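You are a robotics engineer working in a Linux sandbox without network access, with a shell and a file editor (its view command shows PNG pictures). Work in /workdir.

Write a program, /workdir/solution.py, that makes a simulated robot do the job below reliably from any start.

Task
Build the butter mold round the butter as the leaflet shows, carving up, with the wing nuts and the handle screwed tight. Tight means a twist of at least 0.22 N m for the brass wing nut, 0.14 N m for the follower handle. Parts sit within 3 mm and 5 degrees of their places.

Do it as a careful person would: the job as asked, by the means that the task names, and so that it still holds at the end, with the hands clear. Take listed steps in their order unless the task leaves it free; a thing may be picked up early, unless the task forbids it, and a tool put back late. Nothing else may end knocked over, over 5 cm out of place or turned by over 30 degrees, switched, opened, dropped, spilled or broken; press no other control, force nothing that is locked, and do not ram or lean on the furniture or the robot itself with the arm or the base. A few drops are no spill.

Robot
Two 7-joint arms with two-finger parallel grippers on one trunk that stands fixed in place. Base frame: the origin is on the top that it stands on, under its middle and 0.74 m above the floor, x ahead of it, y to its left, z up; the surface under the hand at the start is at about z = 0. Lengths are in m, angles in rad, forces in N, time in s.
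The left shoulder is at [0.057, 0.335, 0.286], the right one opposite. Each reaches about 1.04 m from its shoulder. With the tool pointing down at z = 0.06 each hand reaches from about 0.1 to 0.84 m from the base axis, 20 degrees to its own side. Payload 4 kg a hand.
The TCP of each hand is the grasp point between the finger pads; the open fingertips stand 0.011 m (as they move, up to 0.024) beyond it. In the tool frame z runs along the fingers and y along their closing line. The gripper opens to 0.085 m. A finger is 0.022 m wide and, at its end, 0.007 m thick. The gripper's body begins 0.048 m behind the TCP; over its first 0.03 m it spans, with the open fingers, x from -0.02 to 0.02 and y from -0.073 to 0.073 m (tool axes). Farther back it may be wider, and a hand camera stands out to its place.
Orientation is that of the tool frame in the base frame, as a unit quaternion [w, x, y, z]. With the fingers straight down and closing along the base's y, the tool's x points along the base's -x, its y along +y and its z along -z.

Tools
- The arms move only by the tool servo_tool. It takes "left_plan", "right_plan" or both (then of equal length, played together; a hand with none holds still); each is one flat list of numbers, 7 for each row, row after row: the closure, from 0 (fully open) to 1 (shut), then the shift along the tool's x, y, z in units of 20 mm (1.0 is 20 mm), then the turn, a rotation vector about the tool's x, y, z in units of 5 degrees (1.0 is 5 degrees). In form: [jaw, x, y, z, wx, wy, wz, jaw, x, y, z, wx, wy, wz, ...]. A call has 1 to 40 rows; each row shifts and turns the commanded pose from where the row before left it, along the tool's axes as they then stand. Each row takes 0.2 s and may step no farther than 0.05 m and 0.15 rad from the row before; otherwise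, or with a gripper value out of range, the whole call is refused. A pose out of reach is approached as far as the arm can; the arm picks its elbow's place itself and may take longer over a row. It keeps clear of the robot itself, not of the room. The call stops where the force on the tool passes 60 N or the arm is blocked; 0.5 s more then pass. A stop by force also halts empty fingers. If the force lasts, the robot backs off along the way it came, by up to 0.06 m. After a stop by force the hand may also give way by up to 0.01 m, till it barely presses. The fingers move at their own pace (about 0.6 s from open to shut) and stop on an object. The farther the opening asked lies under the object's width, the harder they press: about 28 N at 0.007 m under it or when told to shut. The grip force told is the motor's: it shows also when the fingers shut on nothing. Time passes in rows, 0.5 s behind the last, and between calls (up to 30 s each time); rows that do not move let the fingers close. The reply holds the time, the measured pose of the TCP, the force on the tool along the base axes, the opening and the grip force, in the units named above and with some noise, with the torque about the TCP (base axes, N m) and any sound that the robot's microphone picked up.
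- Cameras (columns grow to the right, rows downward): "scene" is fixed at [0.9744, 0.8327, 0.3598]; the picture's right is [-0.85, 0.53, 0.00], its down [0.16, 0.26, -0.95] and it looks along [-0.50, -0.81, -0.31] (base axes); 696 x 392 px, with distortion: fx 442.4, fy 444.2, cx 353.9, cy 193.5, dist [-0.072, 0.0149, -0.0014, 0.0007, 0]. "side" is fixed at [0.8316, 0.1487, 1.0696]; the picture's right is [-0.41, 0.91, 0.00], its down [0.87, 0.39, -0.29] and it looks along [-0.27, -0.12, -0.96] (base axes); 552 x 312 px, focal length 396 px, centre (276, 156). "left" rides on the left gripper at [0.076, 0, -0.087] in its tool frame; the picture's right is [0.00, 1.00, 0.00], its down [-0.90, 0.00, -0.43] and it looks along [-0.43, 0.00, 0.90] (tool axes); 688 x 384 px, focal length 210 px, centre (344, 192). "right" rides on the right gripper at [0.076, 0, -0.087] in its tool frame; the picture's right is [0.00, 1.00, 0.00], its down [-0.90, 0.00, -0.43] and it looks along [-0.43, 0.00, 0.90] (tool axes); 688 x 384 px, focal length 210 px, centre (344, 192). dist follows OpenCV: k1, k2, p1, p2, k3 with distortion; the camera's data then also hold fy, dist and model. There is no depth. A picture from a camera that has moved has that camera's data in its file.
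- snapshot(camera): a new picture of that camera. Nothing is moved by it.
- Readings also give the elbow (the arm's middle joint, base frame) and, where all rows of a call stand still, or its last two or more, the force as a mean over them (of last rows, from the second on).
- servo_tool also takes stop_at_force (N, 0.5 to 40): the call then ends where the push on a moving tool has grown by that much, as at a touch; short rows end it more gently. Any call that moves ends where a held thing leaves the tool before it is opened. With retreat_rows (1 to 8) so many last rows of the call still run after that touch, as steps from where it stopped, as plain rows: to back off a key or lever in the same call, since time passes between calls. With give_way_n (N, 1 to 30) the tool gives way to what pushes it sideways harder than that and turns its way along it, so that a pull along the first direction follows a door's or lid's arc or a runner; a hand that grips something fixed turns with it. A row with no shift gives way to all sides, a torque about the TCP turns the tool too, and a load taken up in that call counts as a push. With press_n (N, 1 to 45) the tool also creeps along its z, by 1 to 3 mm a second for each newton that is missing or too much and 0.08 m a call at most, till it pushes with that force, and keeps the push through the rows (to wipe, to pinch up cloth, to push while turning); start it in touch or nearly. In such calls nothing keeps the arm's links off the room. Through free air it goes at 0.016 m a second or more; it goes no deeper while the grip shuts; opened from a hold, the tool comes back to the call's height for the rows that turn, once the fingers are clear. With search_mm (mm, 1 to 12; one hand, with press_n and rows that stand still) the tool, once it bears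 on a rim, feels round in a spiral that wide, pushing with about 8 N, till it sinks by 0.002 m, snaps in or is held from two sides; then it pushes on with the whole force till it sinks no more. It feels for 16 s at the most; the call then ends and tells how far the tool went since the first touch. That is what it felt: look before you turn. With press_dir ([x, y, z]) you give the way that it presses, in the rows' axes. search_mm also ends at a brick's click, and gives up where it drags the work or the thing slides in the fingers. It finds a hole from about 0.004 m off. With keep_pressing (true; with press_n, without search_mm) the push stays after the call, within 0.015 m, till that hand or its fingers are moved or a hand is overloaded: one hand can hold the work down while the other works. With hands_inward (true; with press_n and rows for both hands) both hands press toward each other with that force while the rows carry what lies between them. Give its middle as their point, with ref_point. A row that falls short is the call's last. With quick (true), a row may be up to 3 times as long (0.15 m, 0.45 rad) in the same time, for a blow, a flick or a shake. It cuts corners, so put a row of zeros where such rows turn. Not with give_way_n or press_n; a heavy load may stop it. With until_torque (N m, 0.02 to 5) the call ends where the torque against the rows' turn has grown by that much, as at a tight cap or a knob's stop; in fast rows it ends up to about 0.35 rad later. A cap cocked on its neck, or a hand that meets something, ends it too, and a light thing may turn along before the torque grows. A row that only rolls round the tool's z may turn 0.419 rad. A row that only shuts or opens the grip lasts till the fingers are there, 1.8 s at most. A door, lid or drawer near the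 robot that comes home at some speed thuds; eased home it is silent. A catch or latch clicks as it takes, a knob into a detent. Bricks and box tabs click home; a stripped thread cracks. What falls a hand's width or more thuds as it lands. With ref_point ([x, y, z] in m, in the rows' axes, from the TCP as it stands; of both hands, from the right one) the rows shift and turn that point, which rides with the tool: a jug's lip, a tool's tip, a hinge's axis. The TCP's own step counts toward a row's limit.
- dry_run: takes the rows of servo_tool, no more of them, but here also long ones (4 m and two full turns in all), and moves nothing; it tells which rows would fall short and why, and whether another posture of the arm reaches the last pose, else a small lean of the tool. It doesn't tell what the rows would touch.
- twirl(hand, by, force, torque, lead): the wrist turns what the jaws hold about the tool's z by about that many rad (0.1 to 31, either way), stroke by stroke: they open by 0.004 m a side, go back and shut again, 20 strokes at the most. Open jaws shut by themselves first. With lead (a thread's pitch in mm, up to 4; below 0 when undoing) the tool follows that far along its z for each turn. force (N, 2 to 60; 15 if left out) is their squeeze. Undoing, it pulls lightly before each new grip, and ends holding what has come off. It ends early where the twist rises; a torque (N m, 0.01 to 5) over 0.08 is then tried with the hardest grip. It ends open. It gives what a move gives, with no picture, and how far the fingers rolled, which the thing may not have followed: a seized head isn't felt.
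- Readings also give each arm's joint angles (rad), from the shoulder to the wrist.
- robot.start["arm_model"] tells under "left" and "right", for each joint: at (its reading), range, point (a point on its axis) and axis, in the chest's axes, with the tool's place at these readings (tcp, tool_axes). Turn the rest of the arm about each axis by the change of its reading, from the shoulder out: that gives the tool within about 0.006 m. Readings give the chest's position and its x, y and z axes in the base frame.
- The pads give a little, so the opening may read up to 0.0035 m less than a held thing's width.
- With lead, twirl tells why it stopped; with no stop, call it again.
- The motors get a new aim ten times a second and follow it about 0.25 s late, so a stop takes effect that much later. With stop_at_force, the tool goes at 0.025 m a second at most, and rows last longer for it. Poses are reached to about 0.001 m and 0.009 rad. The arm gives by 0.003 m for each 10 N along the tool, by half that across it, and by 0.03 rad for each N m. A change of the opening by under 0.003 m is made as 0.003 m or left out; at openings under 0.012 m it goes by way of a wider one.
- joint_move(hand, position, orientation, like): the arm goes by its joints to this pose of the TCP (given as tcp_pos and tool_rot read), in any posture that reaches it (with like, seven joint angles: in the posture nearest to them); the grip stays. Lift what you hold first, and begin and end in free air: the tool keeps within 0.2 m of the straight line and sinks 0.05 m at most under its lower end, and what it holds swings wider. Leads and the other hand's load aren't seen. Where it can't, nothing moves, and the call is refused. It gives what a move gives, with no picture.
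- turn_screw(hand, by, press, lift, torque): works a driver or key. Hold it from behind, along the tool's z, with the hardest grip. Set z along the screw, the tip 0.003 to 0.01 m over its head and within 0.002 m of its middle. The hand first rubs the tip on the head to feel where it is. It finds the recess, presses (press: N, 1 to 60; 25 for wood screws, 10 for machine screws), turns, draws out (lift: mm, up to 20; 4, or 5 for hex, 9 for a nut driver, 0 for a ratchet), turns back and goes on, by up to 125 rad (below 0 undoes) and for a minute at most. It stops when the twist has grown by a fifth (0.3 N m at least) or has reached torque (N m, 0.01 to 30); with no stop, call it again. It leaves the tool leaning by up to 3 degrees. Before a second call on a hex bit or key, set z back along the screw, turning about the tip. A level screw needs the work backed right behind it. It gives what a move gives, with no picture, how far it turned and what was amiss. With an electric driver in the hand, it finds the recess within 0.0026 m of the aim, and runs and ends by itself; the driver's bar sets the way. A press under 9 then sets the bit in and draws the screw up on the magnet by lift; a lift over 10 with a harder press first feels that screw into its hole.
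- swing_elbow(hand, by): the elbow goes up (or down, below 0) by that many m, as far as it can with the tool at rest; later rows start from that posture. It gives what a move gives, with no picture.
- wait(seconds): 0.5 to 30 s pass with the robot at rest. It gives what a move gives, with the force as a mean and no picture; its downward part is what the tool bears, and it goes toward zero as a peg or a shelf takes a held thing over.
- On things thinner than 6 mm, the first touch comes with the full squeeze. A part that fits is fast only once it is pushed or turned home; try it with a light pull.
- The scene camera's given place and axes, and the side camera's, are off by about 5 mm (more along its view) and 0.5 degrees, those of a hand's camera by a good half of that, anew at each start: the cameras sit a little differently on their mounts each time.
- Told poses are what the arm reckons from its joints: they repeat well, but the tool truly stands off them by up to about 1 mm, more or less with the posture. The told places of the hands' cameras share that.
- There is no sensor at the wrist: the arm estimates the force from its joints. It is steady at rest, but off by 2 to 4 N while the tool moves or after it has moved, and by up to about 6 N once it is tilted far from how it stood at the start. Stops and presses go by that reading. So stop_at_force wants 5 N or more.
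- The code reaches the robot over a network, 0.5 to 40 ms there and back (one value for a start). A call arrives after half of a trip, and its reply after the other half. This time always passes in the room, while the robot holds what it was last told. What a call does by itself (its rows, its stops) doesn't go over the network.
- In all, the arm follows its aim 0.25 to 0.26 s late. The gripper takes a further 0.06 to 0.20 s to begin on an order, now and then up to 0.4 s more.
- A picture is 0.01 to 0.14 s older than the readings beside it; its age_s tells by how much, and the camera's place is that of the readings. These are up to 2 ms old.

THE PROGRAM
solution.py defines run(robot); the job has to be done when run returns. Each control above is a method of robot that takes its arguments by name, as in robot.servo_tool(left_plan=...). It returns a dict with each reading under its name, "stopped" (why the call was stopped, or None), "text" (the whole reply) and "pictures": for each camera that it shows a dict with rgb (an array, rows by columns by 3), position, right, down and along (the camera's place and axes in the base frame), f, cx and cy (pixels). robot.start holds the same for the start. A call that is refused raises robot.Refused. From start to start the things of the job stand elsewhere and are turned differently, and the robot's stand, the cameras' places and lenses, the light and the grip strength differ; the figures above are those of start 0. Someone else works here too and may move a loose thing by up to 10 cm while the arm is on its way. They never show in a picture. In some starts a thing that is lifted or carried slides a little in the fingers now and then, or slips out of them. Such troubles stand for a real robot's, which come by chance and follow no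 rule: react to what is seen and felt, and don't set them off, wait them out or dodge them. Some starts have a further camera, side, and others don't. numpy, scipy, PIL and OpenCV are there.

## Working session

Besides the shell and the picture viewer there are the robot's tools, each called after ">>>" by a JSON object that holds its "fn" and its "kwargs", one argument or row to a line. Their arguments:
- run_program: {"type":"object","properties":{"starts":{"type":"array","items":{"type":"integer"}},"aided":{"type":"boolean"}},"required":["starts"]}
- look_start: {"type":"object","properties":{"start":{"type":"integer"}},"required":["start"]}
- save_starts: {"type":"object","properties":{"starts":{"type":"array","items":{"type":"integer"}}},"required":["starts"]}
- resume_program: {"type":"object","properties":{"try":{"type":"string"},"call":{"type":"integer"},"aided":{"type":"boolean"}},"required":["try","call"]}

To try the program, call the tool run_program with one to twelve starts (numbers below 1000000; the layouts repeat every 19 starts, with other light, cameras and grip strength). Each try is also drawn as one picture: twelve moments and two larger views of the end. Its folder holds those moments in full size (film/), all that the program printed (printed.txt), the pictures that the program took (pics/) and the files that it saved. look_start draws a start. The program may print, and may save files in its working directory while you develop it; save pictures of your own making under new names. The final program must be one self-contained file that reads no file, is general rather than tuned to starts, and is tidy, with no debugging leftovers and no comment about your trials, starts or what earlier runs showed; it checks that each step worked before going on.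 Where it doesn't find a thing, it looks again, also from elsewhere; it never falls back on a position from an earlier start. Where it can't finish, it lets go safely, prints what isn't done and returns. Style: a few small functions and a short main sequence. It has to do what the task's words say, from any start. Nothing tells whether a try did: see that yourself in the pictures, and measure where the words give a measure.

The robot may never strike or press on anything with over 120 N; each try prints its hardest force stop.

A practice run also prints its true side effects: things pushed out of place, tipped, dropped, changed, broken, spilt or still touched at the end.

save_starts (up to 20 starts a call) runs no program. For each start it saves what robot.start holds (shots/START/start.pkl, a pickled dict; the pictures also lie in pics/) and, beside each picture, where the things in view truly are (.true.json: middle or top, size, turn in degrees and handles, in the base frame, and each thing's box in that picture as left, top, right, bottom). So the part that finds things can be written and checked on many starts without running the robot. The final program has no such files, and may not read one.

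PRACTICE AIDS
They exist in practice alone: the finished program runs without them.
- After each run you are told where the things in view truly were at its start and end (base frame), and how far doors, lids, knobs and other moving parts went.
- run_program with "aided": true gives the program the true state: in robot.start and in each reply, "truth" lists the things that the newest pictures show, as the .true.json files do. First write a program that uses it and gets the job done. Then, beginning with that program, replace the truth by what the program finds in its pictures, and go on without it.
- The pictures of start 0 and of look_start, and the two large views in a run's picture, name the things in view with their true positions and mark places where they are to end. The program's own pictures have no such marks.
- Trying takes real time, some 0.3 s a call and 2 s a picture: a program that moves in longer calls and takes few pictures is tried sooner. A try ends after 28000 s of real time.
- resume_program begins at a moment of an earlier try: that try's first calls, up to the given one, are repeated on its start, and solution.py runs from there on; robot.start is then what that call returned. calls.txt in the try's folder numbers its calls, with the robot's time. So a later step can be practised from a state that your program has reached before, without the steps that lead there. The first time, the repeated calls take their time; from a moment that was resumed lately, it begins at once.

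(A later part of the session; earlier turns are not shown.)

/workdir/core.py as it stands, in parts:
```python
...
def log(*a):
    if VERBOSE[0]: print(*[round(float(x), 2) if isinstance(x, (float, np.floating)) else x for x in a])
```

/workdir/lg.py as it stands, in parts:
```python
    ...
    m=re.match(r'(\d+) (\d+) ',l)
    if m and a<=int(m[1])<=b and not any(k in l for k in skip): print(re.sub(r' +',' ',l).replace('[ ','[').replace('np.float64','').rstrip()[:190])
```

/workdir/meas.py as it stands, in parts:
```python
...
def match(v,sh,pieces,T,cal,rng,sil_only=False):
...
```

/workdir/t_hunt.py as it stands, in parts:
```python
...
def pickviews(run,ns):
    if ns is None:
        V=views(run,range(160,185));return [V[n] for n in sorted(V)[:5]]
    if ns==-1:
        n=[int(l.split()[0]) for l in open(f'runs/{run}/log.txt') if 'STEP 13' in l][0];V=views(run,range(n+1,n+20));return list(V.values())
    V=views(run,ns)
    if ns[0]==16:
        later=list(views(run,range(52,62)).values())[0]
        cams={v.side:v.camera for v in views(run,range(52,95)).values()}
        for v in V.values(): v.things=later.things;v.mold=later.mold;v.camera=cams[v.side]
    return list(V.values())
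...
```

>>> {"fn": "run_program", "kwargs": {
  "starts": [157,158,141,129],
  "aided": true
}}

```text
start 157: the program ran to its end; ended at 803 s after 323 calls; force stops 0; side effects: mold yoke on the floor; picture: runs/037_start157/film.png
truly, at the start (base frame, m): mold base middle [0.467, -0.061, 0.062], turned 79.0 degrees; carved plate middle [0.435, 0.175, 0.018], turned 90.0 degrees; butter block middle [0.625, -0.35, 0.03], turned 90.0 degrees; side board middle [0.425, -0.35, 0.046], turned 90.0 degrees; end board middle [0.54, -0.41, 0.039], turned 90.0 degrees; yoke middle [0.48, 0.343, 0.018], turned -152.0 degrees; side board middle [0.48, -0.35, 0.046], turned 90.0 degrees; end board middle [0.54, -0.29, 0.039], turned 90.0 degrees; yoke middle [0.573, 0.391, 0.018], turned -165.0 degrees; follower board middle [0.53, 0.175, 0.025], turned 90.0 degrees; brass wing nut middle [0.63, 0.145, 0.014], turned 90.0 degrees; brass wing nut middle [0.63, 0.215, 0.014], turned 90.0 degrees; follower handle middle [0.599, 0.271, 0.019], turned 100.0 degrees; enamel tray middle [0.535, -0.35, 0.01], turned 90.0 degrees; butter mold leaflet middle [0.246, -0.047, 0.133], turned 86.0 degrees; enamel tray middle [0.535, 0.23, 0.008], turned 90.0 degrees
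truly, at the end (base frame, m): mold base middle [0.467, -0.061, 0.062], turned 79.0 degrees; carved plate middle [0.455, 0.44, 0.006], turned 176.0 degrees; butter block middle [0.623, -0.35, 0.03], turned 90.0 degrees; side board middle [0.423, -0.352, 0.046], turned 90.0 degrees; end board middle [0.539, -0.411, 0.039], turned 90.0 degrees; yoke middle [0.713, 0.687, -0.731], turned -115.0 degrees; side board middle [0.572, 0.254, 0.024], turned -22.0 degrees; end board middle [0.538, -0.291, 0.039], turned 90.0 degrees; yoke middle [0.572, 0.385, 0.018], turned -164.0 degrees; follower board middle [0.53, 0.174, 0.025], turned 90.0 degrees; brass wing nut middle [0.63, 0.145, 0.014], turned 90.0 degrees; brass wing nut middle [0.63, 0.216, 0.014], turned 87.0 degrees; follower handle middle [0.658, 0.325, 0.019], turned -142.0 degrees; enamel tray middle [0.533, -0.351, 0.01], turned 90.0 degrees; enamel tray middle [0.535, 0.23, 0.008], turned 90.0 degrees; yellow t-shirt middle [0.213, -0.536, 0.034], its own corners (two of the hem, then the upper outer ends) [[0.213, -0.467, 0.002], [0.213, -0.524, 0.001], [0.12, -0.565, 0.001], [0.295, -0.477, 0.005]], the middle of its top edge [0.208, -0.627, 0.002], 21% lying open
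[]

start 158: the program ran to its end; ended at 504 s after 215 calls; force stops 0; side effects: none; picture: runs/037_start158/film.png
truly, at the start (base frame, m): mold base middle [0.491, -0.012, 0.062], turned 44.0 degrees; carved plate middle [0.45, 0.215, 0.018], turned 92.0 degrees; butter block middle [0.638, -0.26, 0.03], turned -76.0 degrees; side board middle [0.433, -0.296, 0.046], turned 89.0 degrees; end board middle [0.547, -0.357, 0.039], turned 89.0 degrees; yoke middle [0.486, 0.323, 0.02], turned 92.0 degrees; side board middle [0.488, -0.296, 0.046], turned 89.0 degrees; end board middle [0.548, -0.237, 0.039], turned 89.0 degrees; yoke middle [0.478, 0.448, 0.016], turned 99.0 degrees; follower board middle [0.545, 0.218, 0.025], turned 92.0 degrees; brass wing nut middle [0.646, 0.192, 0.014], turned 92.0 degrees; brass wing nut middle [0.597, 0.247, 0.012], turned 78.0 degrees; follower handle middle [0.639, 0.39, 0.019], turned 165.0 degrees; enamel tray middle [0.548, 0.273, 0.008], turned 92.0 degrees; butter mold leaflet middle [0.23, 0.006, 0.133], turned 99.0 degrees; enamel tray middle [0.543, -0.297, 0.01], turned 89.0 degrees
truly, at the end (base frame, m): mold base middle [0.491, -0.012, 0.062], turned 44.0 degrees; carved plate middle [0.45, 0.215, 0.018], turned 92.0 degrees; butter block middle [0.638, -0.26, 0.03], turned -76.0 degrees; side board middle [0.433, -0.296, 0.046], turned 89.0 degrees; end board middle [0.547, -0.357, 0.039], turned 89.0 degrees; yoke middle [0.486, 0.323, 0.02], turned 92.0 degrees; side board middle [0.57, -0.512, 0.006], turned -180.0 degrees; end board middle [0.538, -0.176, 0.05], turned 97.0 degrees; yoke middle [0.479, 0.444, 0.016], turned 100.0 degrees; follower board middle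 [0.64, -0.059, 0.013], turned 45.0 degrees; brass wing nut middle [0.646, 0.192, 0.014], turned 92.0 degrees; brass wing nut middle [0.598, 0.249, 0.011], turned 78.0 degrees; follower handle middle [0.64, 0.394, 0.019], turned 97.0 degrees; enamel tray middle [0.543, -0.297, 0.01], turned 89.0 degrees; enamel tray middle [0.548, 0.273, 0.008], turned 92.0 degrees; yellow t-shirt middle [0.213, -0.486, 0.034], its own corners (two of the hem, then the upper outer ends) [[0.213, -0.417, 0.002], [0.213, -0.474, 0.001], [0.12, -0.515, 0.001], [0.295, -0.427, 0.005]], the middle of its top edge [0.208, -0.577, 0.002], 21% lying open
[]

start 141: the program ran to its end; ended at 539 s after 228 calls; force stops 0; side effects: none; picture: runs/037_start141/film.png
truly, at the start (base frame, m): mold base middle [0.51, 0.0, 0.062], turned 27.0 degrees; carved plate middle [0.435, 0.225, 0.018], turned 90.0 degrees; butter block middle [0.643, -0.306, 0.03], turned 87.0 degrees; side board middle [0.444, -0.294, 0.046], turned 87.0 degrees; end board middle [0.555, -0.361, 0.039], turned 87.0 degrees; yoke middle [0.475, 0.332, 0.02], turned 90.0 degrees; side board middle [0.499, -0.297, 0.046], turned 87.0 degrees; end board middle [0.562, -0.241, 0.039], turned 87.0 degrees; yoke middle [0.516, 0.449, 0.016], turned -77.0 degrees; follower board middle [0.53, 0.225, 0.025], turned 90.0 degrees; brass wing nut middle [0.63, 0.195, 0.014], turned 90.0 degrees; brass wing nut middle [0.631, 0.418, 0.015], turned -45.0 degrees; follower handle middle [0.595, 0.33, 0.019], turned 48.0 degrees; butter mold leaflet middle [0.245, -0.04, 0.133], turned 88.0 degrees; enamel tray middle [0.554, -0.301, 0.01], turned 87.0 degrees; enamel tray middle [0.535, 0.28, 0.008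], turned 90.0 degrees
truly, at the end (base frame, m): mold base middle [0.51, -0.001, 0.062], turned 26.0 degrees; carved plate middle [0.476, 0.122, 0.018], turned 142.0 degrees; butter block middle [0.643, -0.306, 0.03], turned 87.0 degrees; side board middle [0.444, -0.294, 0.046], turned 87.0 degrees; end board middle [0.555, -0.361, 0.039], turned 87.0 degrees; yoke middle [0.619, -0.08, 0.016], turned 135.0 degrees; side board middle [0.499, -0.297, 0.046], turned 87.0 degrees; end board middle [0.562, -0.241, 0.039], turned 87.0 degrees; yoke middle [0.516, 0.449, 0.016], turned -77.0 degrees; follower board middle [0.532, 0.227, 0.025], turned 89.0 degrees; brass wing nut middle [0.63, 0.195, 0.014], turned 90.0 degrees; brass wing nut middle [0.631, 0.419, 0.015], turned -45.0 degrees; follower handle middle [0.598, 0.328, 0.019], turned -20.0 degrees; enamel tray middle [0.554, -0.301, 0.01], turned 87.0 degrees; enamel tray middle [0.535, 0.28, 0.008], turned 90.0 degrees; yellow t-shirt middle [0.213, -0.487, 0.034], its own corners (two of the hem, then the upper outer ends) [[0.213, -0.417, 0.002], [0.213, -0.474, 0.001], [0.119, -0.515, 0.001], [0.295, -0.427, 0.005]], the middle of its top edge [0.208, -0.578, 0.002], 21% lying open
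[]

start 129: the program ran to its end; ended at 927 s after 381 calls; force stops 0; side effects: none; picture: runs/037_start129/film.png
truly, at the start (base frame, m): mold base middle [0.468, 0.031, 0.062], turned 57.0 degrees; carved plate middle [0.385, 0.275, 0.018], turned 90.0 degrees; butter block middle [0.575, -0.31, 0.03], turned 110.0 degrees; side board middle [0.375, -0.25, 0.046], turned 90.0 degrees; end board middle [0.49, -0.31, 0.039], turned 90.0 degrees; yoke middle [0.425, 0.382, 0.02], turned 90.0 degrees; side board middle [0.43, -0.25, 0.046], turned 90.0 degrees; end board middle [0.49, -0.19, 0.039], turned 90.0 degrees; yoke middle [0.425, 0.432, 0.02], turned 90.0 degrees; follower board middle [0.48, 0.275, 0.025], turned 90.0 degrees; brass wing nut middle [0.58, 0.245, 0.014], turned 90.0 degrees; brass wing nut middle [0.582, 0.356, 0.012], turned 69.0 degrees; follower handle middle [0.514, 0.505, 0.015], turned 79.0 degrees; enamel tray middle [0.485, 0.33, 0.008], turned 90.0 degrees; enamel tray middle [0.485, -0.25, 0.01], turned 90.0 degrees; butter mold leaflet middle [0.186, -0.018, 0.133], turned 85.0 degrees
truly, at the end (base frame, m): mold base middle [0.466, 0.032, 0.062], turned 57.0 degrees; carved plate middle [0.384, 0.275, 0.018], turned 91.0 degrees; butter block middle [0.575, -0.31, 0.03], turned 110.0 degrees; side board middle [0.375, -0.25, 0.046], turned 91.0 degrees; end board middle [0.49, -0.31, 0.039], turned 90.0 degrees; yoke middle [0.601, -0.201, 0.02], turned 180.0 degrees; side board middle [0.569, 0.171, 0.042], turned 177.0 degrees; end board middle [0.49, -0.19, 0.039], turned 90.0 degrees; yoke middle [0.425, 0.432, 0.02], turned 90.0 degrees; follower board middle [0.621, -0.021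, 0.013], turned -45.0 degrees; brass wing nut middle [0.516, 0.111, 0.04], turned 169.0 degrees; brass wing nut middle [0.581, 0.353, 0.011], turned 69.0 degrees; follower handle middle [0.514, 0.505, 0.015], turned 79.0 degrees; enamel tray middle [0.485, 0.33, 0.008], turned 90.0 degrees; enamel tray middle [0.485, -0.25, 0.01], turned 90.0 degrees; yellow t-shirt middle [0.163, -0.436, 0.034], its own corners (two of the hem, then the upper outer ends) [[0.163, -0.367, 0.002], [0.163, -0.424, 0.001], [0.07, -0.465, 0.001], [0.245, -0.377, 0.005]], the middle of its top edge [0.158, -0.527, 0.002], 21% lying open
[]
```

```bash
cd /workdir; cat > lr.py <<'E'
"""lr.py RUN: recovery log, only the finds of the dropped kind"""
import sys,re
kind='xx';run=sys.argv[1];a=int(sys.argv[2]) if sys.argv[2:] else 52;b=int(sys.argv[3]) if sys.argv[3:] else 1e9;on=False
for l in open(f'runs/{run}/log.txt'):
    m=re.match(r'(\d+) (\d+) +(.*)',l)
    if not m or not a<=int(m[1])<=b: continue
    t=re.sub(r' +',' ',m[3]).replace('[ ','[').replace('np.float64','');t=re.sub(r'(\d\d)\.\d+',r'\1',t)
    if t.startswith('DROPPED'): kind=' '.join(t.split()[1:3]).split(' fly')[0].split(' flip')[0].split(' roll')[0];on=True
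    if t.startswith('STEP'): on=False
    if re.match('TR |FREE|press |GAVE|Trace',t) or on and not re.match('trials|top |best|mold|fetch',t) and (not t.startswith('found') or kind in t): print(m[1],t[:150])
E
for s in 157 158 141 129; do echo == $s; python lr.py 037_start$s; done
```

```text
== 157
70 DROPPED side board fly [497 -130 179]
85 found side board 0.86 [462 -239 41] 108 65
85 found side board 0.54 [373 -40 87] 4.07 92
85 found side board 0.38 [364 -167 87] 7.69 94
91 found side board 0.85 [462 -239 41] 108 63
91 confirm [497 -225 23 -34 -63 90] 0.85
91 turn 3.5 84 [22 -8.25 42. 180. 0. -90. ] 12 [-45. 0. 90 180. 0. 0. ] [459 -218 52 -71 9.24 -26]
94 pick side board [497 -225 23 -34 -63 90] [-0.05 -0.22 0.18 -0.16 0.08 -0.17] 0.91
97 pick gap -0.41 [-0.36 0.44 0.19 -0.11 0.11 -0.23]
98 width 84 40
102 held [-0.91 -0.08 0.68 0. -0.19 -0.1 ] 0.73 84
106 width 11 30
111 held [0.71 -0.07 0.85 -0. 0.02 -0.04] 0.67 11
114 set down at 1.13 [540. 320. 4. 0. 0. 0.] [495. 320. 94 180. 0. 0. ] (array([286, 327, 638]), (105), (41), (-1.961417667770335))
115 SETBACK the left arm fell short
120 lowered 28 31 [0.1 1.5 -0.8]
121 lowered 28 32 [-0.4 1.2 -0.6]
122 lowered 28 32 [-0.4 1.7 0.2]
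145 found side board 0.27 [657 51 22] -177 86
145 found side board 0.24 [766 328 8.82] -92 85
145 found side board 0.22 [484 120 100] -9.21 35
151 found side board 0.3 [659 50 11] -178 93
151 found side board 0.38 [660 47 6.69] 179 90
151 confirm [660 89 6.94 6.95 124 -123] 0.51
151 turn 3.0 84 [-45. -8.25 42. -0. -0. 90. ] 12 [22 0. 90 0. 0. 0. ] [704 47 19 179 6.35 -0.35]
154 pick side board [658 91 6.98 4.94 123 -122] [1.56 -0.2 -1.32 -0.23 -1.69 -0.14] 0.25
154 SETBACK the side board is not where it was
171 found side board 0.45 [737 -46 93] -121 89
171 found side board 0.45 [776 225 5.78] -89 87
171 found side board 0.34 [735 91 55] -87 13
181 SETBACK no side board is to be seen
198 DROPPED plate flip [569 521 71]
213 found plate 0.89 [571 476 25] 90 19
219 found plate 0.9 [572 476 26] 89 19
219 confirm [572 478 31 116 -116 18] 0.9
219 turn 2.5 56 [36 -0. -12 -0. -45. 180. ] 56 [-14 0. 25 180. -25. 0. ] [572 448 55 -90 25 -0.92]
222 pick plate [571 478 31 116 -117 18 ] [0.21 0.33 -0.07 -0.03 -0.66 -0. ] 0.86
224 pick gap -0.97 [-0.53 -0.2 0.82 0.11 0. 0.09]
225 width 55 36
227 SETBACK the left arm stopped in row 6 (left hand): the held thing left the tool; the commanded pose is now the measured one
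244 found plate 0.84 [448 467 8.77] -173 5.23
250 found plate 0.95 [449 467 6.01] 7.52 0.03
250 confirm [449 467 -0.15 -0.03 -0.02 7.52] 0.95
250 RECOVERED plate [449 467 5.85]
267 DROPPED yoke roll [438 516 31]
282 found yoke 0.43 [450 425 22] 176 161
282 found yoke 0.41 [454 453 30 ] 174 85
288 found yoke 0.26 [450 420 21] 176 0.14
288 found yoke 0.39 [448 447 24] 176 70
288 confirm [447 432 19 3.34 101 144] 0.39
313 found yoke 0.81 [571 385 17] 105 1.89
313 found yoke 0.53 [455 427 10] -3.78 95
313 found yoke 0.81 [571 385 17] 105 1.89
313 found yoke 0.53 [455 427 10] -3.78 95
320 found yoke 0.87 [571 385 18] 105 2.24
320 confirm [571 384 2.55 -1.55 2.07 105 ] 0.87
320 RECOVERED yoke [571 385 18]
== 158
69 DROPPED side board roll [569 -534 50]
70 SETBACK the right arm fell short
96 found side board 0.87 [570 -512 7.83] 0.19 90
96 found side board 0.85 [432 -297 45] 89 0.16
96 found side board 0.4 [647 -338 10] -88 88
96 found side board 0.37 [607 237 12] -178 97
96 found side board 0.87 [570 -512 7.83] 0.19 90
96 found side board 0.36 [660 611 47] 70 0.09
96 found side board 0.21 [599 613 47] -96 0.03
102 found side board 0.83 [432 -296 45] 89 0.09
102 confirm [432 -296 3.84 -0.08 -0.06 89 ] 0.84
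102 RECOVERED side board [432 -296 45]
120 DROPPED follower flip [439 515 70]
135 found follower 0.93 [433 492 31] 81 16
135 found follower 0.3 [620 717 31] -126 90
141 found follower 0.87 [433 492 30] 81 15
141 confirm [433 493 33 110 -128 17] 0.99
141 turn 4.0 56 [0. 0. -6.68 -0. 0. 180. ] 56 [-55 0. 21 0. -45. 0. ] [432 495 40 -98 -15 2.77]
144 pick follower [432 493 33 110 -127 18] [-0.29 0.13 -0.04 0.19 0.43 -0.07] 0.94
146 pick gap 0.45 [-0.55 -0.42 -0.33 0.48 -0.12 -0.18]
147 width 56 35
151 held [-1.36 -0.05 0.82 0. 0.05 0.01] 0.71 56
155 width 56 35
160 held [-0.2 -0. -0.25 -0. 0.47 0.01] 0.68 56
163 set down at 1.0 [640. -60. 0. 0. 0. 45.] [600 -99 21 45. -45. -0. ] (array([406, -420, 504 ]), (115), (22), (132))
165 down gap 1.2 [-0.37 1.16 -0.85 2.02 -0.3 -0.46 -1.88] [0.41 -0.48 0.46]
173 found follower 0.92 [640 -59 13] 44 0.25
173 confirm [640 -59 0.03 0.25 -0. 44] 0.91
173 RECOVERED follower [640 -59 13]
191 DROPPED end board fly [522 -81 174]
206 found end board 0.87 [538 -176 50] 97 2.93
206 found end board 0.5 [318 -152 12] 9.7 87
206 found end board 0.3 [390 -85 94] -135 75
212 found end board 0.86 [537 -177 49] 96 3.75
212 confirm [538 -174 14 2.6 -3.34 96] 0.86
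212 RECOVERED end board [537 -177 49]
== 141
62 GAVE UP the right arm fell short
78 GAVE UP the right arm stopped in row 2 (right hand): the held thing left the tool; the commanded pose is now the measured one
99 DROPPED plate fly [524 101 146]
114 found plate 0.82 [485 123 18 ] -44 15
114 found plate 0.22 [338 34 29] -171 95
120 found plate 0.95 [486 124 18] -44 12
120 confirm [486 125 12 11 4.92 -44] 0.95
120 RECOVERED plate [486 124 18]
138 DROPPED yoke fly [540 69 154]
153 found yoke 0.86 [564 96 27] 27 131
159 found yoke 0.8 [564 96 27] 27 131
159 confirm [571 86 37 -131 -25 26] 0.8
159 turn -4.26 16 [-10 -20 24. -25. 0. 90. ] 18 [42. 0. 43 0. 0. 0. ] [548 110 39 43 -7.52 -41]
162 pick yoke [572 86 38 -131 -25 27] [0.85 0.26 -0.74 -0.35 -0.35 0.25] 0.75
164 pick gap 3.65 [-0.28 -2.59 -2.57 0.2 -0.32 0.2 ]
164 SETBACK the fingers met something at the yoke
172 found yoke 0.25 [567 96 29] 27 129
172 confirm [574 86 39 -129 -25 26] 0.28
187 found yoke 0.82 [564 98 25] 27 169
193 found yoke 0.82 [564 98 25] 27 168
193 confirm [568 99 41 173 41 -18] 0.82
193 turn -1.86 18 [31 0. 2.51 180. -25. 180. ] 18 [-17 0. 43 180. 45. 0. ] [595 113 32 -154 13 -2.57]
196 pick yoke [567 99 41 174 41 -18] [-0.06 -0.2 0. 0.16 0.03 0.19] 0.77
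198 pick gap 0.04 [-0.29 0.2 -0.12 0.03 0.01 0.26]
199 width 18 26
203 held [-7.88 0.18 4.08 0.02 -2.66 -0.1 ] 0.86 18
207 width 18 24
212 held [6.31 -0.2 7.14 -0.01 -1.61 0.04] 0.73 18
215 set down at 1.3 [620. -80. 0. 0. 0. 45.] [607 -92 43 -135. 45. 0. ] (array([395, -408 , 525]), (114), (19), (-43))
217 down gap -2.97 [-0.23 0.99 -0.59 2.05 0.21 -0.43 0.6 ] [0.4 -0.42 0.52]
225 found yoke 0.87 [619 -80 15] 45 0.81
225 confirm [618 -80 -0.61 0.56 0.62 45] 0.87
225 RECOVERED yoke [619 -80 15]
== 129
69 DROPPED follower fly [498 99 151]
84 found follower 0.27 [577 160 10] 0.1 0.01
84 found follower 0.21 [364 -43 139] -67 56
90 found follower 0.31 [580 161 10] 0.2 0.01
90 found follower 0.31 [580 161 10] 0.2 0.01
90 confirm [580 161 15 0.31 -179 0.01] 0.31
115 found follower 0.39 [574 -305 25] 110 0.01
115 found follower 0.34 [434 -276 35] 90 89
115 found follower 0.32 [452 287 23] 103 0.03
115 found follower 0.34 [612 -180 29] -90 99
115 found follower 0.32 [452 287 23] 103 0.03
121 found follower 0.3 [606 -170 14] 89 0.02
121 found follower 0.3 [606 -170 14] 89 0.05
121 confirm [606 -170 19 127 -127 -0.03] 0.4
137 found follower 0.25 [576 159 13 ] 0.08 0.01
137 found follower 0.22 [451 289 19] 103 0.02
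143 found follower 0.25 [450 287 26] -76 20
143 confirm [449 286 29 102 129 23 ] 0.95
143 turn -2.76 56 [-53 0. -9.48 -0. 25. 180. ] 56 [-8.32 0. 25 180. 25. 0. ] [458 234 38 112 -22 -22]
146 pick follower [449 287 29 102 129 23] [0.27 0.45 0.12 -0.03 0.19 0.31] 0.92
148 pick gap -0.28 [-0.32 0.41 0.31 0.24 -0.16 0.3 ]
149 width 56 26
153 held [-1.01 0.08 0.59 -0. 0.49 -0.04] 0.73 56
157 width 56 26
162 held [0.74 0.03 1.12 -0. 0.02 -0.01] 0.69 56
165 set down at 1.88 [620. -20. 0. 0. 0. 135.] [625 -25 25 -45. 25. 0. ] (array([452 , -252, 404]), (37), (80), (-114))
167 down gap 0.16 [0.08 1.39 -0.97 0.68 0.55 1.44 1.79] [0.47 -0.31 0.37]
175 found follower 0.85 [620 -21 12. ] 135 0.03
175 confirm [620 -21 -0.14 0.04 -0.01 135 ] 0.85
175 RECOVERED follower [620 -21 12]
193 DROPPED side board fly [497 -38 181]
208 found side board 0.9 [464 -111 32] -123 88
214 found side board 0.84 [464 -112 32] -123 88
214 confirm [499 -134 31 57 -89 -99] 0.84
214 turn 0.4 84 [-45. 8.25 42. 0. -0. -90. ] 12 [22 0. 90 0. 0. 0. ] [488 -75 46 -123 8.08 -1.55]
217 pick side board [499 -134 31 57 -89 -99] [0.04 -0.15 0.02 -0.17 -0.05 -0.25] 0.84
220 pick gap 0.15 [-0.31 0.22 -0.21 0.34 -0.3 -0.05]
221 width 84 26
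225 held [-0.61 -0.15 1.29 0. 4.77 -0.57] 0.86 84
229 width 12 19
234 held [0.25 -0.2 0.62 0. -0.12 -0.11] 0.72 12
237 set down at 1.36 [480. 340. 4. 0. 0. 135.] [464 355 94 135. -0. 0. ] (array([269, 345, 649]), (111), (38), (47))
238 SETBACK the left arm fell short
247 found side board 0.38 [568 171 43] -2.58 0.04
247 confirm [568 171 -0.17 0.04 -0. -2.58] 0.83
247 RECOVERED side board [568 171 41]
265 DROPPED yoke fly [497 100 154]
280 found yoke 0.71 [355 143 9.78] 12 98
280 found yoke 0.48 [360 141 27] 11 101
286 found yoke 0.54 [354 144 9.66] 12 103
286 found yoke 0.69 [355 141 9.72] -167 90
286 confirm [352 157 9.82 -12 121 -120] 0.69
286 turn 0.32 16 [21. -18 24. -0. -0. 90. ] 18 [-42. 0. 43 0. 0. 0. ] [336 129 27 -167 0.34 -0.35]
289 pick yoke [351 157 9.79 -12 121 -120] [0.39 0.02 0.14 0.02 0.18 0.08] 0.75
291 pick gap -0.15 [-0.55 0.11 0.15 0.4 0.24 0.35]
292 width 15 20
296 held [-0.45 0.11 2.24 -0.01 -4.3 0.11] 0.85 15
300 width 18 20
305 held [0.69 -0.03 0.46 -0. -0.02 0.01] 0.72 18
308 set down at 2.0 [520. -220. 4. -0. -0. -135.] [549 -190 47 -135. 0. 0. ] (array([342, -251, 584 ]), (91), (43), (-28))
310 down gap -0.14 [0.07 0.81 -0.34 1.61 0.34 0.78 0.23] [0.36 -0.32 0.58]
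318 found yoke 0.9 [520 -218 20] 45 0.49
318 confirm [520 -219 4.13 -0.5 -0.09 45] 0.9
318 turn 2.98 18 [31 0. 45 180. -25. 0. ] 18 [31 0. 45 180. -25. 0. ] [542 -196 49 -135 -25 0.53]
321 pick yoke [519 -219 4.14 -0.49 -0.09 45 ] [-0.91 -0.13 0.01 -0. -0.01 0.21] 0.83
323 pick gap -0.08 [-0.02 -0.09 0.09 0.2 -0.16 -0.2 ]
324 width 18 17
328 set down at 2.0 [600. -200. 4. -0. -0. -90.] [600. -231 49 90. -25. 0. ] (array([377, -453, 531]), (85), (45), (89))
330 down gap -0.22 [-0.08 0.87 -0.03 1.5 -0.56 0.87 -1.12] [0.38 -0.36 0.56]
338 found yoke 0.88 [600 -201 21] -90 0.55
338 confirm [600 -201 5.62 -0.55 -0.26 -90 ] 0.88
338 RECOVERED yoke [600 -201 21]
357 DROPPED wing nut fly [497. 101 148]
372 found wing nut 0.26 [516 109 44] -21 8.68
378 found wing nut 0.25 [515 110 47] 46 7.08
378 found wing nut 0.37 [515 110 42] 172 25
378 confirm [520 110 33 -37 -1.79 169] 0.47
378 RECOVERED wing nut [515 110 42]
```

```bash
cd /workdir && ls && wc src/*.py && cat src/c_arm.py
```

```text
__pycache__
at.py
build.py
calL0.pkl
core.py
dev.py
ds.py
dv.py
ed.py
ends.py
exp.py
exp2.py
exp_screw.py
explib.py
geo.py
jq.py
lg.py
lr.py
meas.py
mk.py
mon.log
mont.py
pics
runs
shots
slips.py
solution.py
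src
src_old
start0
t_b.py
t_crop.py
t_h2.py
t_h3.py
t_held.py
t_hunt.py
t_o.py
t_plan.py
t_plan2.py
t_posture.py
t_refit.py
t_search.py
t_spot.py
t_stock.py
t_stock2.py
t_strain.py
t_tight.py
truth.py
tv.py
v
x_drop.py
x_end.py
  182   894  7166 src/a_geometry.py
  508  3354 26488 src/b_vision.py
  197  1047  9057 src/c_arm.py
  230  1335 11594 src/d_bench.py
  629  3563 28968 src/e_steps.py
 1746 10193 83273 total
# ---------------------------------------------------------------- arms

DOWN = np.diag([-1., 1, -1, 1])
UPPER_ARM, FOREARM, HAND = 421, 314, 309.5
TOUCH, WIDE_OPEN = 6, 85.3


def tool_at(x, y, z, yaw=0., tilt=0.):
    """A tool pose with the fingers down and the camera toward the yaw's -x; a tilt above zero lowers the camera."""
    return frame(x, y, z, yaw, -tilt) @ DOWN


def tool_numbers(pose):
    return np.r_[pose[:3, 3], Rotation.from_matrix((pose @ DOWN)[:3, :3]).as_euler("ZYX", degrees=True)]


def raised(pose, height):
    return frame(z=height) @ pose


def camera_pose(picture):
    pose = frame(*picture["position"] * 1000)
    pose[:3, :3] = Rotation.from_matrix(np.transpose([picture[axis] for axis in ("right", "down", "along")])).as_matrix()
    return pose


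@functools.cache
def hand_shape(opening):
    """The gripper with its camera and the wrist."""
    camera = apply(frame(76, 0, -87, pitch=-25.5), box(-22, 22, -22, 22, -26, 2))
    return Shape([*gripper_pieces(opening), camera, turned([(47, -105), (47, -300)]), box(0, 75, -45, 45, -190, -150)], spacing=4)


class Arm:
    """One arm with its gripper and camera."""

    def __init__(self, robot, side):
        self.robot, self.side, self.sign = robot, side, 1 if side == "left" else -1
        self.shoulder = np.array([57, 335 * self.sign, 286])
        self.reading = robot.start
        self.aim, self.jaw = self.tool, 0.
        self.mount = self.told_mount = inv(self.tool) @ camera_pose(robot.start["pictures"][side])
        self.table_hue = None
        self.held = self.grip = self.in_hand = self.origin = None

    def call(self, control, **arguments):
        try:
            self.reading = getattr(self.robot, control)(**arguments)
        except self.robot.Refused as refusal:
            raise Trouble(f"a move was refused: {refusal}")

    def read(self, name):
        return np.array(self.reading[f"{self.side}_{name}"], float)

    @property
    def tool(self):
        pose = frame(*self.read("tcp_pos") * 1000)
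        pose[:3, :3] = Rotation.from_quat(np.roll(self.read("tool_rot"), -1)).as_matrix()
        return pose

    @property
    def opening(self):
        return float(self.read("grip_width")) * 1000

    @property
    def gripping(self):
        """Whether the fingers press at about the held part's width."""
        return bool(self.held and self.read("finger_force") > 1.5
                    and max(2, self.grip.width - 5) < self.opening < self.grip.width + 3)

    def outward(self, pose):
        """The direction from the shoulder to a pose."""
        return heading(pose[:3, 3] - self.shoulder)

    def posture(self, pose):
        """The elbow's place and bend, the wrist's bend and the last joint's angle at a tool pose."""
        fingers = pose[:3, 2]
        span = pose[:3, 3] - HAND * fingers - self.shoulder
        across, length = unit(np.cross(span, fingers)), np.linalg.norm(span)
        cosine = min(1, (UPPER_ARM ** 2 + length ** 2 - FOREARM ** 2) / (2 * UPPER_ARM * length))
        upper = UPPER_ARM * (cosine * unit(span) + np.sqrt(1 - cosine ** 2) * np.cross(unit(span), across))
        roll = heading((-across @ pose[:3, 1], -across @ pose[:3, 0]))
        return self.shoulder + upper, angle_between(upper, span - upper), angle_between(span - upper, fingers), roll

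    def strain(self, pose):
        """Zero for an easy posture; one where a joint nears its end or the elbow swings far out or in."""
        elbow, bend, wrist, roll = self.posture(pose)
        return sum(max(0, (value - easy) / (limit - easy)) ** 2 for value, easy, limit in [
            (elbow[1] * self.sign, 540, 640), (elbow[1] * self.sign, 130, 40), (bend, 120, 140), (bend, 35, 15),
            (wrist, 32, 17), (wrist, 100, 115), (abs(roll), 110, 170)])

    def reaches(self, pose):
        """Whether the hand gets over a place with its fingers down."""
        return self.posture(tool_at(*pose[:2, 3], 190))[1] > 25

    def path(self, goals):
        """Poses a row apart through the goals, turning the way that the last joint allows."""
        poses, last, roll = [], self.aim, self.sign * np.degrees(self.read("joint angles")[6])
        for goal in goals:
            start = tool_numbers(last)
            change = tool_numbers(goal) - start
            change[3] = wrap(change[3])
            roll += wrap(self.outward(goal) - self.outward(last)) - change[3]
            if abs(roll) > 180 and abs(change[3]) > 15:
                change[3], roll = change[3] + roll - wrap(roll), wrap(roll)
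            count = int(max(np.linalg.norm(change[:3]) / 40, np.linalg.norm(change[3:]) / 7.5)) + 1
            poses += [frame(*start + change * (i + 1) / count) @ DOWN for i in range(count)]
            last = goal
        return poses

    def rows(self, poses):
        steps = [to_twist(inv(a) @ b) / (20, 20, 20, 5, 5, 5) for a, b in zip([self.aim] + poses, poses)]
        return {f"{self.side}_plan": [float(number) for step in steps for number in (self.jaw, *step)]}

    def play(self, poses, **options):
        """Runs through the poses; false if the arm was stopped on the way."""
        for first in range(0, len(poses), 40):
            part = poses[first:first + 40]
            self.call("servo_tool", **self.rows(part), **options)
            miss = to_twist(inv(part[-1]) @ self.tool)
            if self.reading["stopped"] or np.linalg.norm(miss[:3]) > 8 or np.linalg.norm(miss[3:]) > 3:
                self.aim = self.tool
                return False
            self.aim = part[-1]
        return True

    def move(self, *goals):
        if not self.play(self.path(goals)):
            raise Trouble(f"the {self.side} arm {self.reading['stopped'] or 'fell short'}")

    def feel_to(self, *goals, force=TOUCH):
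        """Moves till it touches something; returns how far above the goal it ended."""
        self.play(self.path(goals), stop_at_force=force)
        return self.tool[2, 3] - goals[-1][2, 3]

    def set_opening(self, opening):
        """The fingers go to this opening with the next move."""
        self.jaw = float(np.clip(1 - opening / WIDE_OPEN, 0, 1))

    def work_fingers(self, opening):
        self.set_opening(opening)
        self.play([self.aim] * 3)

    def lowest(self, pose):
        """How far the hand, and what it holds, hang below the TCP at a pose."""
        points = np.vstack(hand_shape(0).pieces + ([apply(self.in_hand, self.held.shape.points)] if self.held else []))
        return -(points @ pose[2, :3]).min()

    def travel(self, goal, height):
        """Goes up, over and down, passing with everything above a height; a slanted hand is righted on the way."""
        if self.read("joint angles")[1] < -.15:
            self.unwind()
        slanted = [pose for pose in (self.aim, goal) if pose[2, 2] > -.92]
        level = height + max(self.lowest(pose) for pose in [self.aim, goal] + [DOWN] * len(slanted))
        first, last = (raised(pose, max(0, level - pose[2, 3])) for pose in (self.aim, goal))
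        midway = [tool_at(*(first + last)[:3, 3] / 2, tool_numbers(pose)[3]) for pose in slanted]
        self.move(first, *midway, last, goal)

    def unwind(self):
        """High in free air, turns the shoulder back from the mirrored posture, in which its first joint runs out."""
        self.play(self.path([raised(self.aim, max(0, 260 - self.aim[2, 3]))]))
        self.move(tool_at(430, 380 * self.sign, 380, 180))
        log("unwind", self.read("joint angles"))
        self.call("joint_move", hand=self.side, position=self.read("tcp_pos").tolist(),
                  orientation=self.read("tool_rot").tolist(), like=[0, .3, 0, 1.5, 0, 1.3, 0])
        log("unwound", self.read("joint angles"), self.reading["stopped"])
        self.rest()

    def settle(self, goal, point):
        """Comes down on a goal till the point, which rides with the tool, stands true: tiny steps stick."""
        aim = goal
        for _ in range(3):
            self.feel_to(raised(aim, 6), aim)
            miss = to_twist(inv(frame(*point)) @ self.tool @ inv(goal) @ frame(*point))
            if np.linalg.norm(miss[:2]) < .3 and abs(miss[5]) < .2:
                break
            aim = frame(*point) @ frame(*-miss[:2], yaw=-miss[5]) @ inv(frame(*point)) @ aim

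    def rest(self):
        """A pause, after which the arm aims at where it is."""
        self.call("wait", seconds=.5)
        self.aim = self.tool

    def look(self):
        self.rest()
        picture = self.robot.snapshot(camera=self.side)["pictures"][self.side]
        tool = self.tool
        tool[:3, :3] = (camera_pose(picture) @ inv(self.told_mount))[:3, :3]
        self.aim = tool
        if self.held:
            self.held.pose = tool @ self.in_hand
        return View(picture, tool, self.opening, self)

    def facing(self, point, distance, yaw, tilt):
        """The tool pose from which the camera looks straight at a point."""
        eye = tool_at(0, 0, 0, yaw, tilt) @ self.told_mount
        return tool_at(*(point - apply(eye, (0, 0, distance))), yaw, tilt)
```

```bash
cd /workdir && cat src/d_bench.py
```

```text
# ---------------------------------------------------------------- knowing where things are

PARTS = {"plate": 1, "follower": 1, "side board": 2, "end board": 2, "yoke": 2, "handle": 1, "butter": 1, "wing nut": 2}
ONE_SIDED = "plate", "follower"
TABLE = (280, 730, -620, 620)
TRAY_FLOOR, ON_SUPPORTS = 4, 12
IN_PLACE = .45
DRAGS = [frame(x, y) for x, y in [(5, 0), (-5, 0), (0, 3), (0, -3)]]


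def around(point, reach):
    return point[0] - reach, point[0] + reach, point[1] - reach, point[1] + reach


class Bench:
    """The arms, the loose things and the mold as far as it is built."""

    def __init__(self, robot):
        self.arms = [Arm(robot, "left"), Arm(robot, "right")]
        self.loose, self.mold, self.faults, self.failed_grips, self.blanks = [], [], [], [], []
        self.searches, self.lost, self.in_work = 0, {}, None

    @property
    def things(self):
        return self.mold + self.loose

    @property
    def base(self):
        return self.mold[0]

    @property
    def headroom(self):
        """The height above which the hands may travel."""
        resting = [thing for thing in self.things if all(thing is not arm.held for arm in self.arms)]
        return 15 + max([STUD_TOP] + [apply(t.pose, t.shape.points)[:, 2].max() for t in resting])

    def built(self, kind):
        return [thing for thing in self.mold if thing.kind == kind]

    def arm_for(self, thing):
        return self.arms[int(thing.middle[1] < self.base.middle[1])]

    def other(self, arm):
        return self.arms[arm is self.arms[0]]

    def floor(self, point):
        """The height of the tray's floor or the table under a point."""
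        trays = [thing for thing in self.loose if thing.kind == "tray"]
        return TRAY_FLOOR * any((abs(apply(inv(t.pose), point)) < t.shape.high)[:2].all() for t in trays)

    def clearance(self, shape, pose, ignore):
        """The gap between a shape at a pose and the table or anything known on it."""
        points = apply(pose, shape.points)
        gaps = [points[:, 2].min()]
        for thing in self.things:
            if thing is not ignore and apart(thing.pose, pose) < 400:
                gaps.append(thing.shape.distance(apply(inv(thing.pose), points)).min())
                gaps.append(shape.distance(apply(inv(pose) @ thing.pose, thing.shape.points)).min())
        return min(gaps)

    def withdraw(self, arm):
        rest = tool_at(480, 450 * arm.sign, 250, 180 - 40 * arm.sign)
        if apart(arm.aim, rest) > 5:
            arm.travel(rest, self.headroom)

    def look_from(self, arm, pose):
        self.withdraw(self.other(arm))
        while self.clearance(hand_shape(85), pose, arm.held) < 25:
            pose = raised(pose, 15)
        arm.travel(pose, self.headroom)
        return arm.look()

    def circle(self, arm, point, distance, turns):
        """Pictures of a point from several sides, or from as near to those as the arm gets with ease."""
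        middle, views = arm.outward(frame(*point)) + 180, []
        for turn, tilt in zip(turns, itertools.cycle((-20, 8))):
            ways = sorted(itertools.product((0, -20, 20, -45, 45), (0, 14, -14, 28)), key=lambda way: abs(np.array(way)).sum())
            poses = (arm.facing(point, distance, middle + turn + yaw, tilt + more) for yaw, more in ways)
            views.append(self.look_from(arm, min(poses, key=lambda pose: max(arm.strain(pose), .6))))
        return views

    def survey(self):
        """Pictures of the whole table, each time from somewhat other places."""
        dx, dy, yaw = [(0, 0, 180), (30, 70, 215), (10, -50, 145)][self.searches % 3]
        self.searches += 1
        views = []
        for arm in self.arms:
            arm.set_opening(85)
            own = [self.look_from(arm, tool_at(x + dx, (y + dy) * arm.sign, 210, yaw, -10))
                   for x, y in [(385, 400), (520, 400), (520, 150), (370, 150)]]
            arm.table_hue = table_hue(own)
            views += own
        return views

    def set_up(self):
        """Finds the base, calibrates both cameras on it, then finds the other things."""
        for _ in range(3):
            with contextlib.suppress(Trouble):
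                views = self.survey()
                self.mold = search("base", views, [(330, 700, -250, 250)], [], 1)
                if self.mold and all(self.calibrated(arm) for arm in self.arms[::-1]):
                    return self.take_stock(views)
        raise Trouble("the base is not to be seen")

    def calibrated(self, arm):
        views = self.circle(arm, apply(self.base.pose, (0, 0, 30)), 255, (-125, -45, 45, 125))
        arm.mount = arm.told_mount
        calibrate(arm, self.base, views)
        log("calibrated", to_twist(inv(arm.told_mount) @ arm.mount), to_twist(self.base.pose), [round(agreement(self.mold, [view], []), 2) for view in views])
        return all(agreement(self.mold, [view], []) > IN_PLACE for view in views)

    def take_stock(self, views):
        """Searches each tray and the table, but not where the leaflet with its drawings stands."""
        self.loose = search("tray", views, [TABLE], self.mold, 5)[:2]
        areas = [around(tray.middle, 140) for tray in self.loose]
        areas.append((min([area[0] - 60 for area in areas], default=TABLE[0]), *TABLE[1:]))
        for limit in (2, np.inf):  # The sure ones claim their room first.
            found = [thing for kind in PARTS if self.missing(kind)
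                     for thing in search(kind, views, areas, self.things, self.missing(kind) + 2, (), self.searches > 1)]
            for thing in sorted(found, key=self.doubt):
                if self.doubt(thing) < limit and self.missing(thing.kind):
                    self.loose += [] if any(overlap(thing, other) for other in self.things) else [thing]

    def missing(self, kind):
        return PARTS[kind] - sum(thing.kind == kind for thing in self.things)

    def forget(self, thing):
        """A part has got away: it is to be looked for round its last place and all over the table, by turns."""
        self.loose = [other for other in self.loose if other is not thing]
        self.lost.setdefault(thing.kind, [None]).insert(0, thing)

    def not_there(self, thing):
        """A close look has shown nothing: the part was moved, or it was something else."""
        self.blanks.append(thing.pose)
        self.loose.remove(thing)
        self.lost.setdefault(thing.kind, [thing, None])

    def doubt(self, thing, off_tray=1):
        """What lies off the trays, or where a close look has shown nothing, is less likely to be a part."""
        blanks = sum(apart(thing.pose, pose) < 20 for pose in self.blanks)
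        return (1 + blanks + off_tray * (not self.floor(thing.middle))) / thing.score

    def mold_agrees(self, views, nudges=DRAGS):
        """Follows the base, which slides easily, with all that is on it."""
        was = self.base.pose
        shift(self.mold, frame(*was[:2, 3], 0, heading(was[:, 0])) @ inv(was))
        score = refit(self.mold, views, self.things, (2, 2, .3, .02, .02, 2), self.base.pose, nudges)
        log("mold", to_twist(inv(was) @ self.base.pose), score)
        return score > IN_PLACE

    def find_mold(self, arm):
        """Looks for a mold that is no longer where it was."""
        for distance in (330, 400):
            views = self.circle(arm, self.base.middle, distance, (-80, 0, 80))
            moves = [inv(self.base.pose) @ pose for pose in candidates("base", views, around(self.base.middle, 150), [], 6)]
            if self.mold_agrees(views, [move @ frame(yaw=180 * (move[0, 0] < 0)) for move in moves]):
                return
        raise Trouble("the mold is not to be seen")

    def rest_level(self, thing):
        """Sets a thing's height to that of the surface it rests on, which is known better than it is seen."""
        bottom = apply(thing.pose, thing.shape.points)[:, 2].min()
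        level = min((self.floor(thing.middle), ON_SUPPORTS), key=lambda height: abs(height - bottom))
        leaning = thing.kind == "yoke" or thing.kind in BLOCKS and abs(thing.pose[2, :3]).max() < .999
        if abs(level - bottom) < 3.5 and not leaning:
            thing.pose = raised(thing.pose, level - bottom)

    def confirm(self, thing):
        """Looks closely at a loose thing from two sides; false if it is not there."""
        arm = self.arm_for(thing)
        arm.set_opening(85)
        views = self.circle(arm, thing.middle, 130 + .6 * max(thing.shape.high - thing.shape.low), (-55, 55))
        others = [other for other in self.things if other is not thing]
        found = search(thing.kind, views, [around(thing.middle, 30)], others, 1, [thing.pose])
        if thing.kind in self.lost and not (found and found[0].score > .6):
            guesses = [t.pose for t in found] + tumbled(thing.kind, views, thing.middle, others, 25)
            found = search(thing.kind, views, [], others, 1, guesses)
        if not found:
            return False
        thing.pose = found[0].pose
        self.rest_level(thing)
        if thing.kind in ONE_SIDED and thing.pose[2, 2] > .7 and not any(top_shows(view, thing) for view in views):
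            thing.pose = thing.flipped(frame(pitch=180))
        score = agreement([thing], views, others)
        log("confirm", to_twist(thing.pose), score)
        return score > (.7 if found[0].score < .3 else .35 if thing.kind == "wing nut" else .5)

    def look_round(self, lost):
        """Looks from all round the place where a part got away, for however it has come to lie."""
        point, arm = np.r_[lost.middle[:2], 40], self.arm_for(lost)
        arm.set_opening(85)
        self.searches += 1
        views = self.circle(arm, point, 290, np.arange(-140, 121, 65) + 20 * (self.searches % 3 - 1))
        if apart(lost.pose, self.base.pose) < 250 and not self.mold_agrees(views):
            self.find_mold(arm)
        guesses = [lost.pose, *tumbled(lost.kind, views, point, self.things)]
        found = search(lost.kind, views, [around(point, 200)], self.things, 3, guesses, fallen=True)
        if found:
            self.in_work = min(found, key=lambda thing: self.doubt(thing, off_tray=0))
            self.loose.append(self.in_work)

    def look_for(self, kind):
        """Searches where a missing part was last seen, or else the whole table."""
        if self.searches > 16:
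            raise Trouble("all searches were in vain")
        turns = self.lost.get(kind, [None])
        turns.append(turns.pop(0))
        if turns[-1]:
            return self.look_round(turns[-1])
        views = self.survey()
        if not self.mold_agrees(views):
            self.find_mold(self.arms[0])
        self.take_stock(views)

    def find(self, kind):
        """A loose part of that kind, seen from close by: the one in work, or else the handiest."""
        for _ in range(7):
            with contextlib.suppress(Trouble):
                if self.missing(kind) and (kind in self.lost or all(t.kind != kind for t in self.loose)):
                    self.look_for(kind)
                thing = min((t for t in self.loose if t.kind == kind), default=None, key=lambda t: (
                    t is not self.in_work, self.doubt(t) > 4.5, not t.upright, apart(t.pose, self.base.pose)))
                if thing and self.confirm(thing):
                    self.in_work = thing
                    if not self.missing(kind):
                        self.lost.pop(kind, None)
                    return thing
                if thing:
                    self.not_there(thing)
        raise Trouble(f"no {kind} is to be seen")
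```

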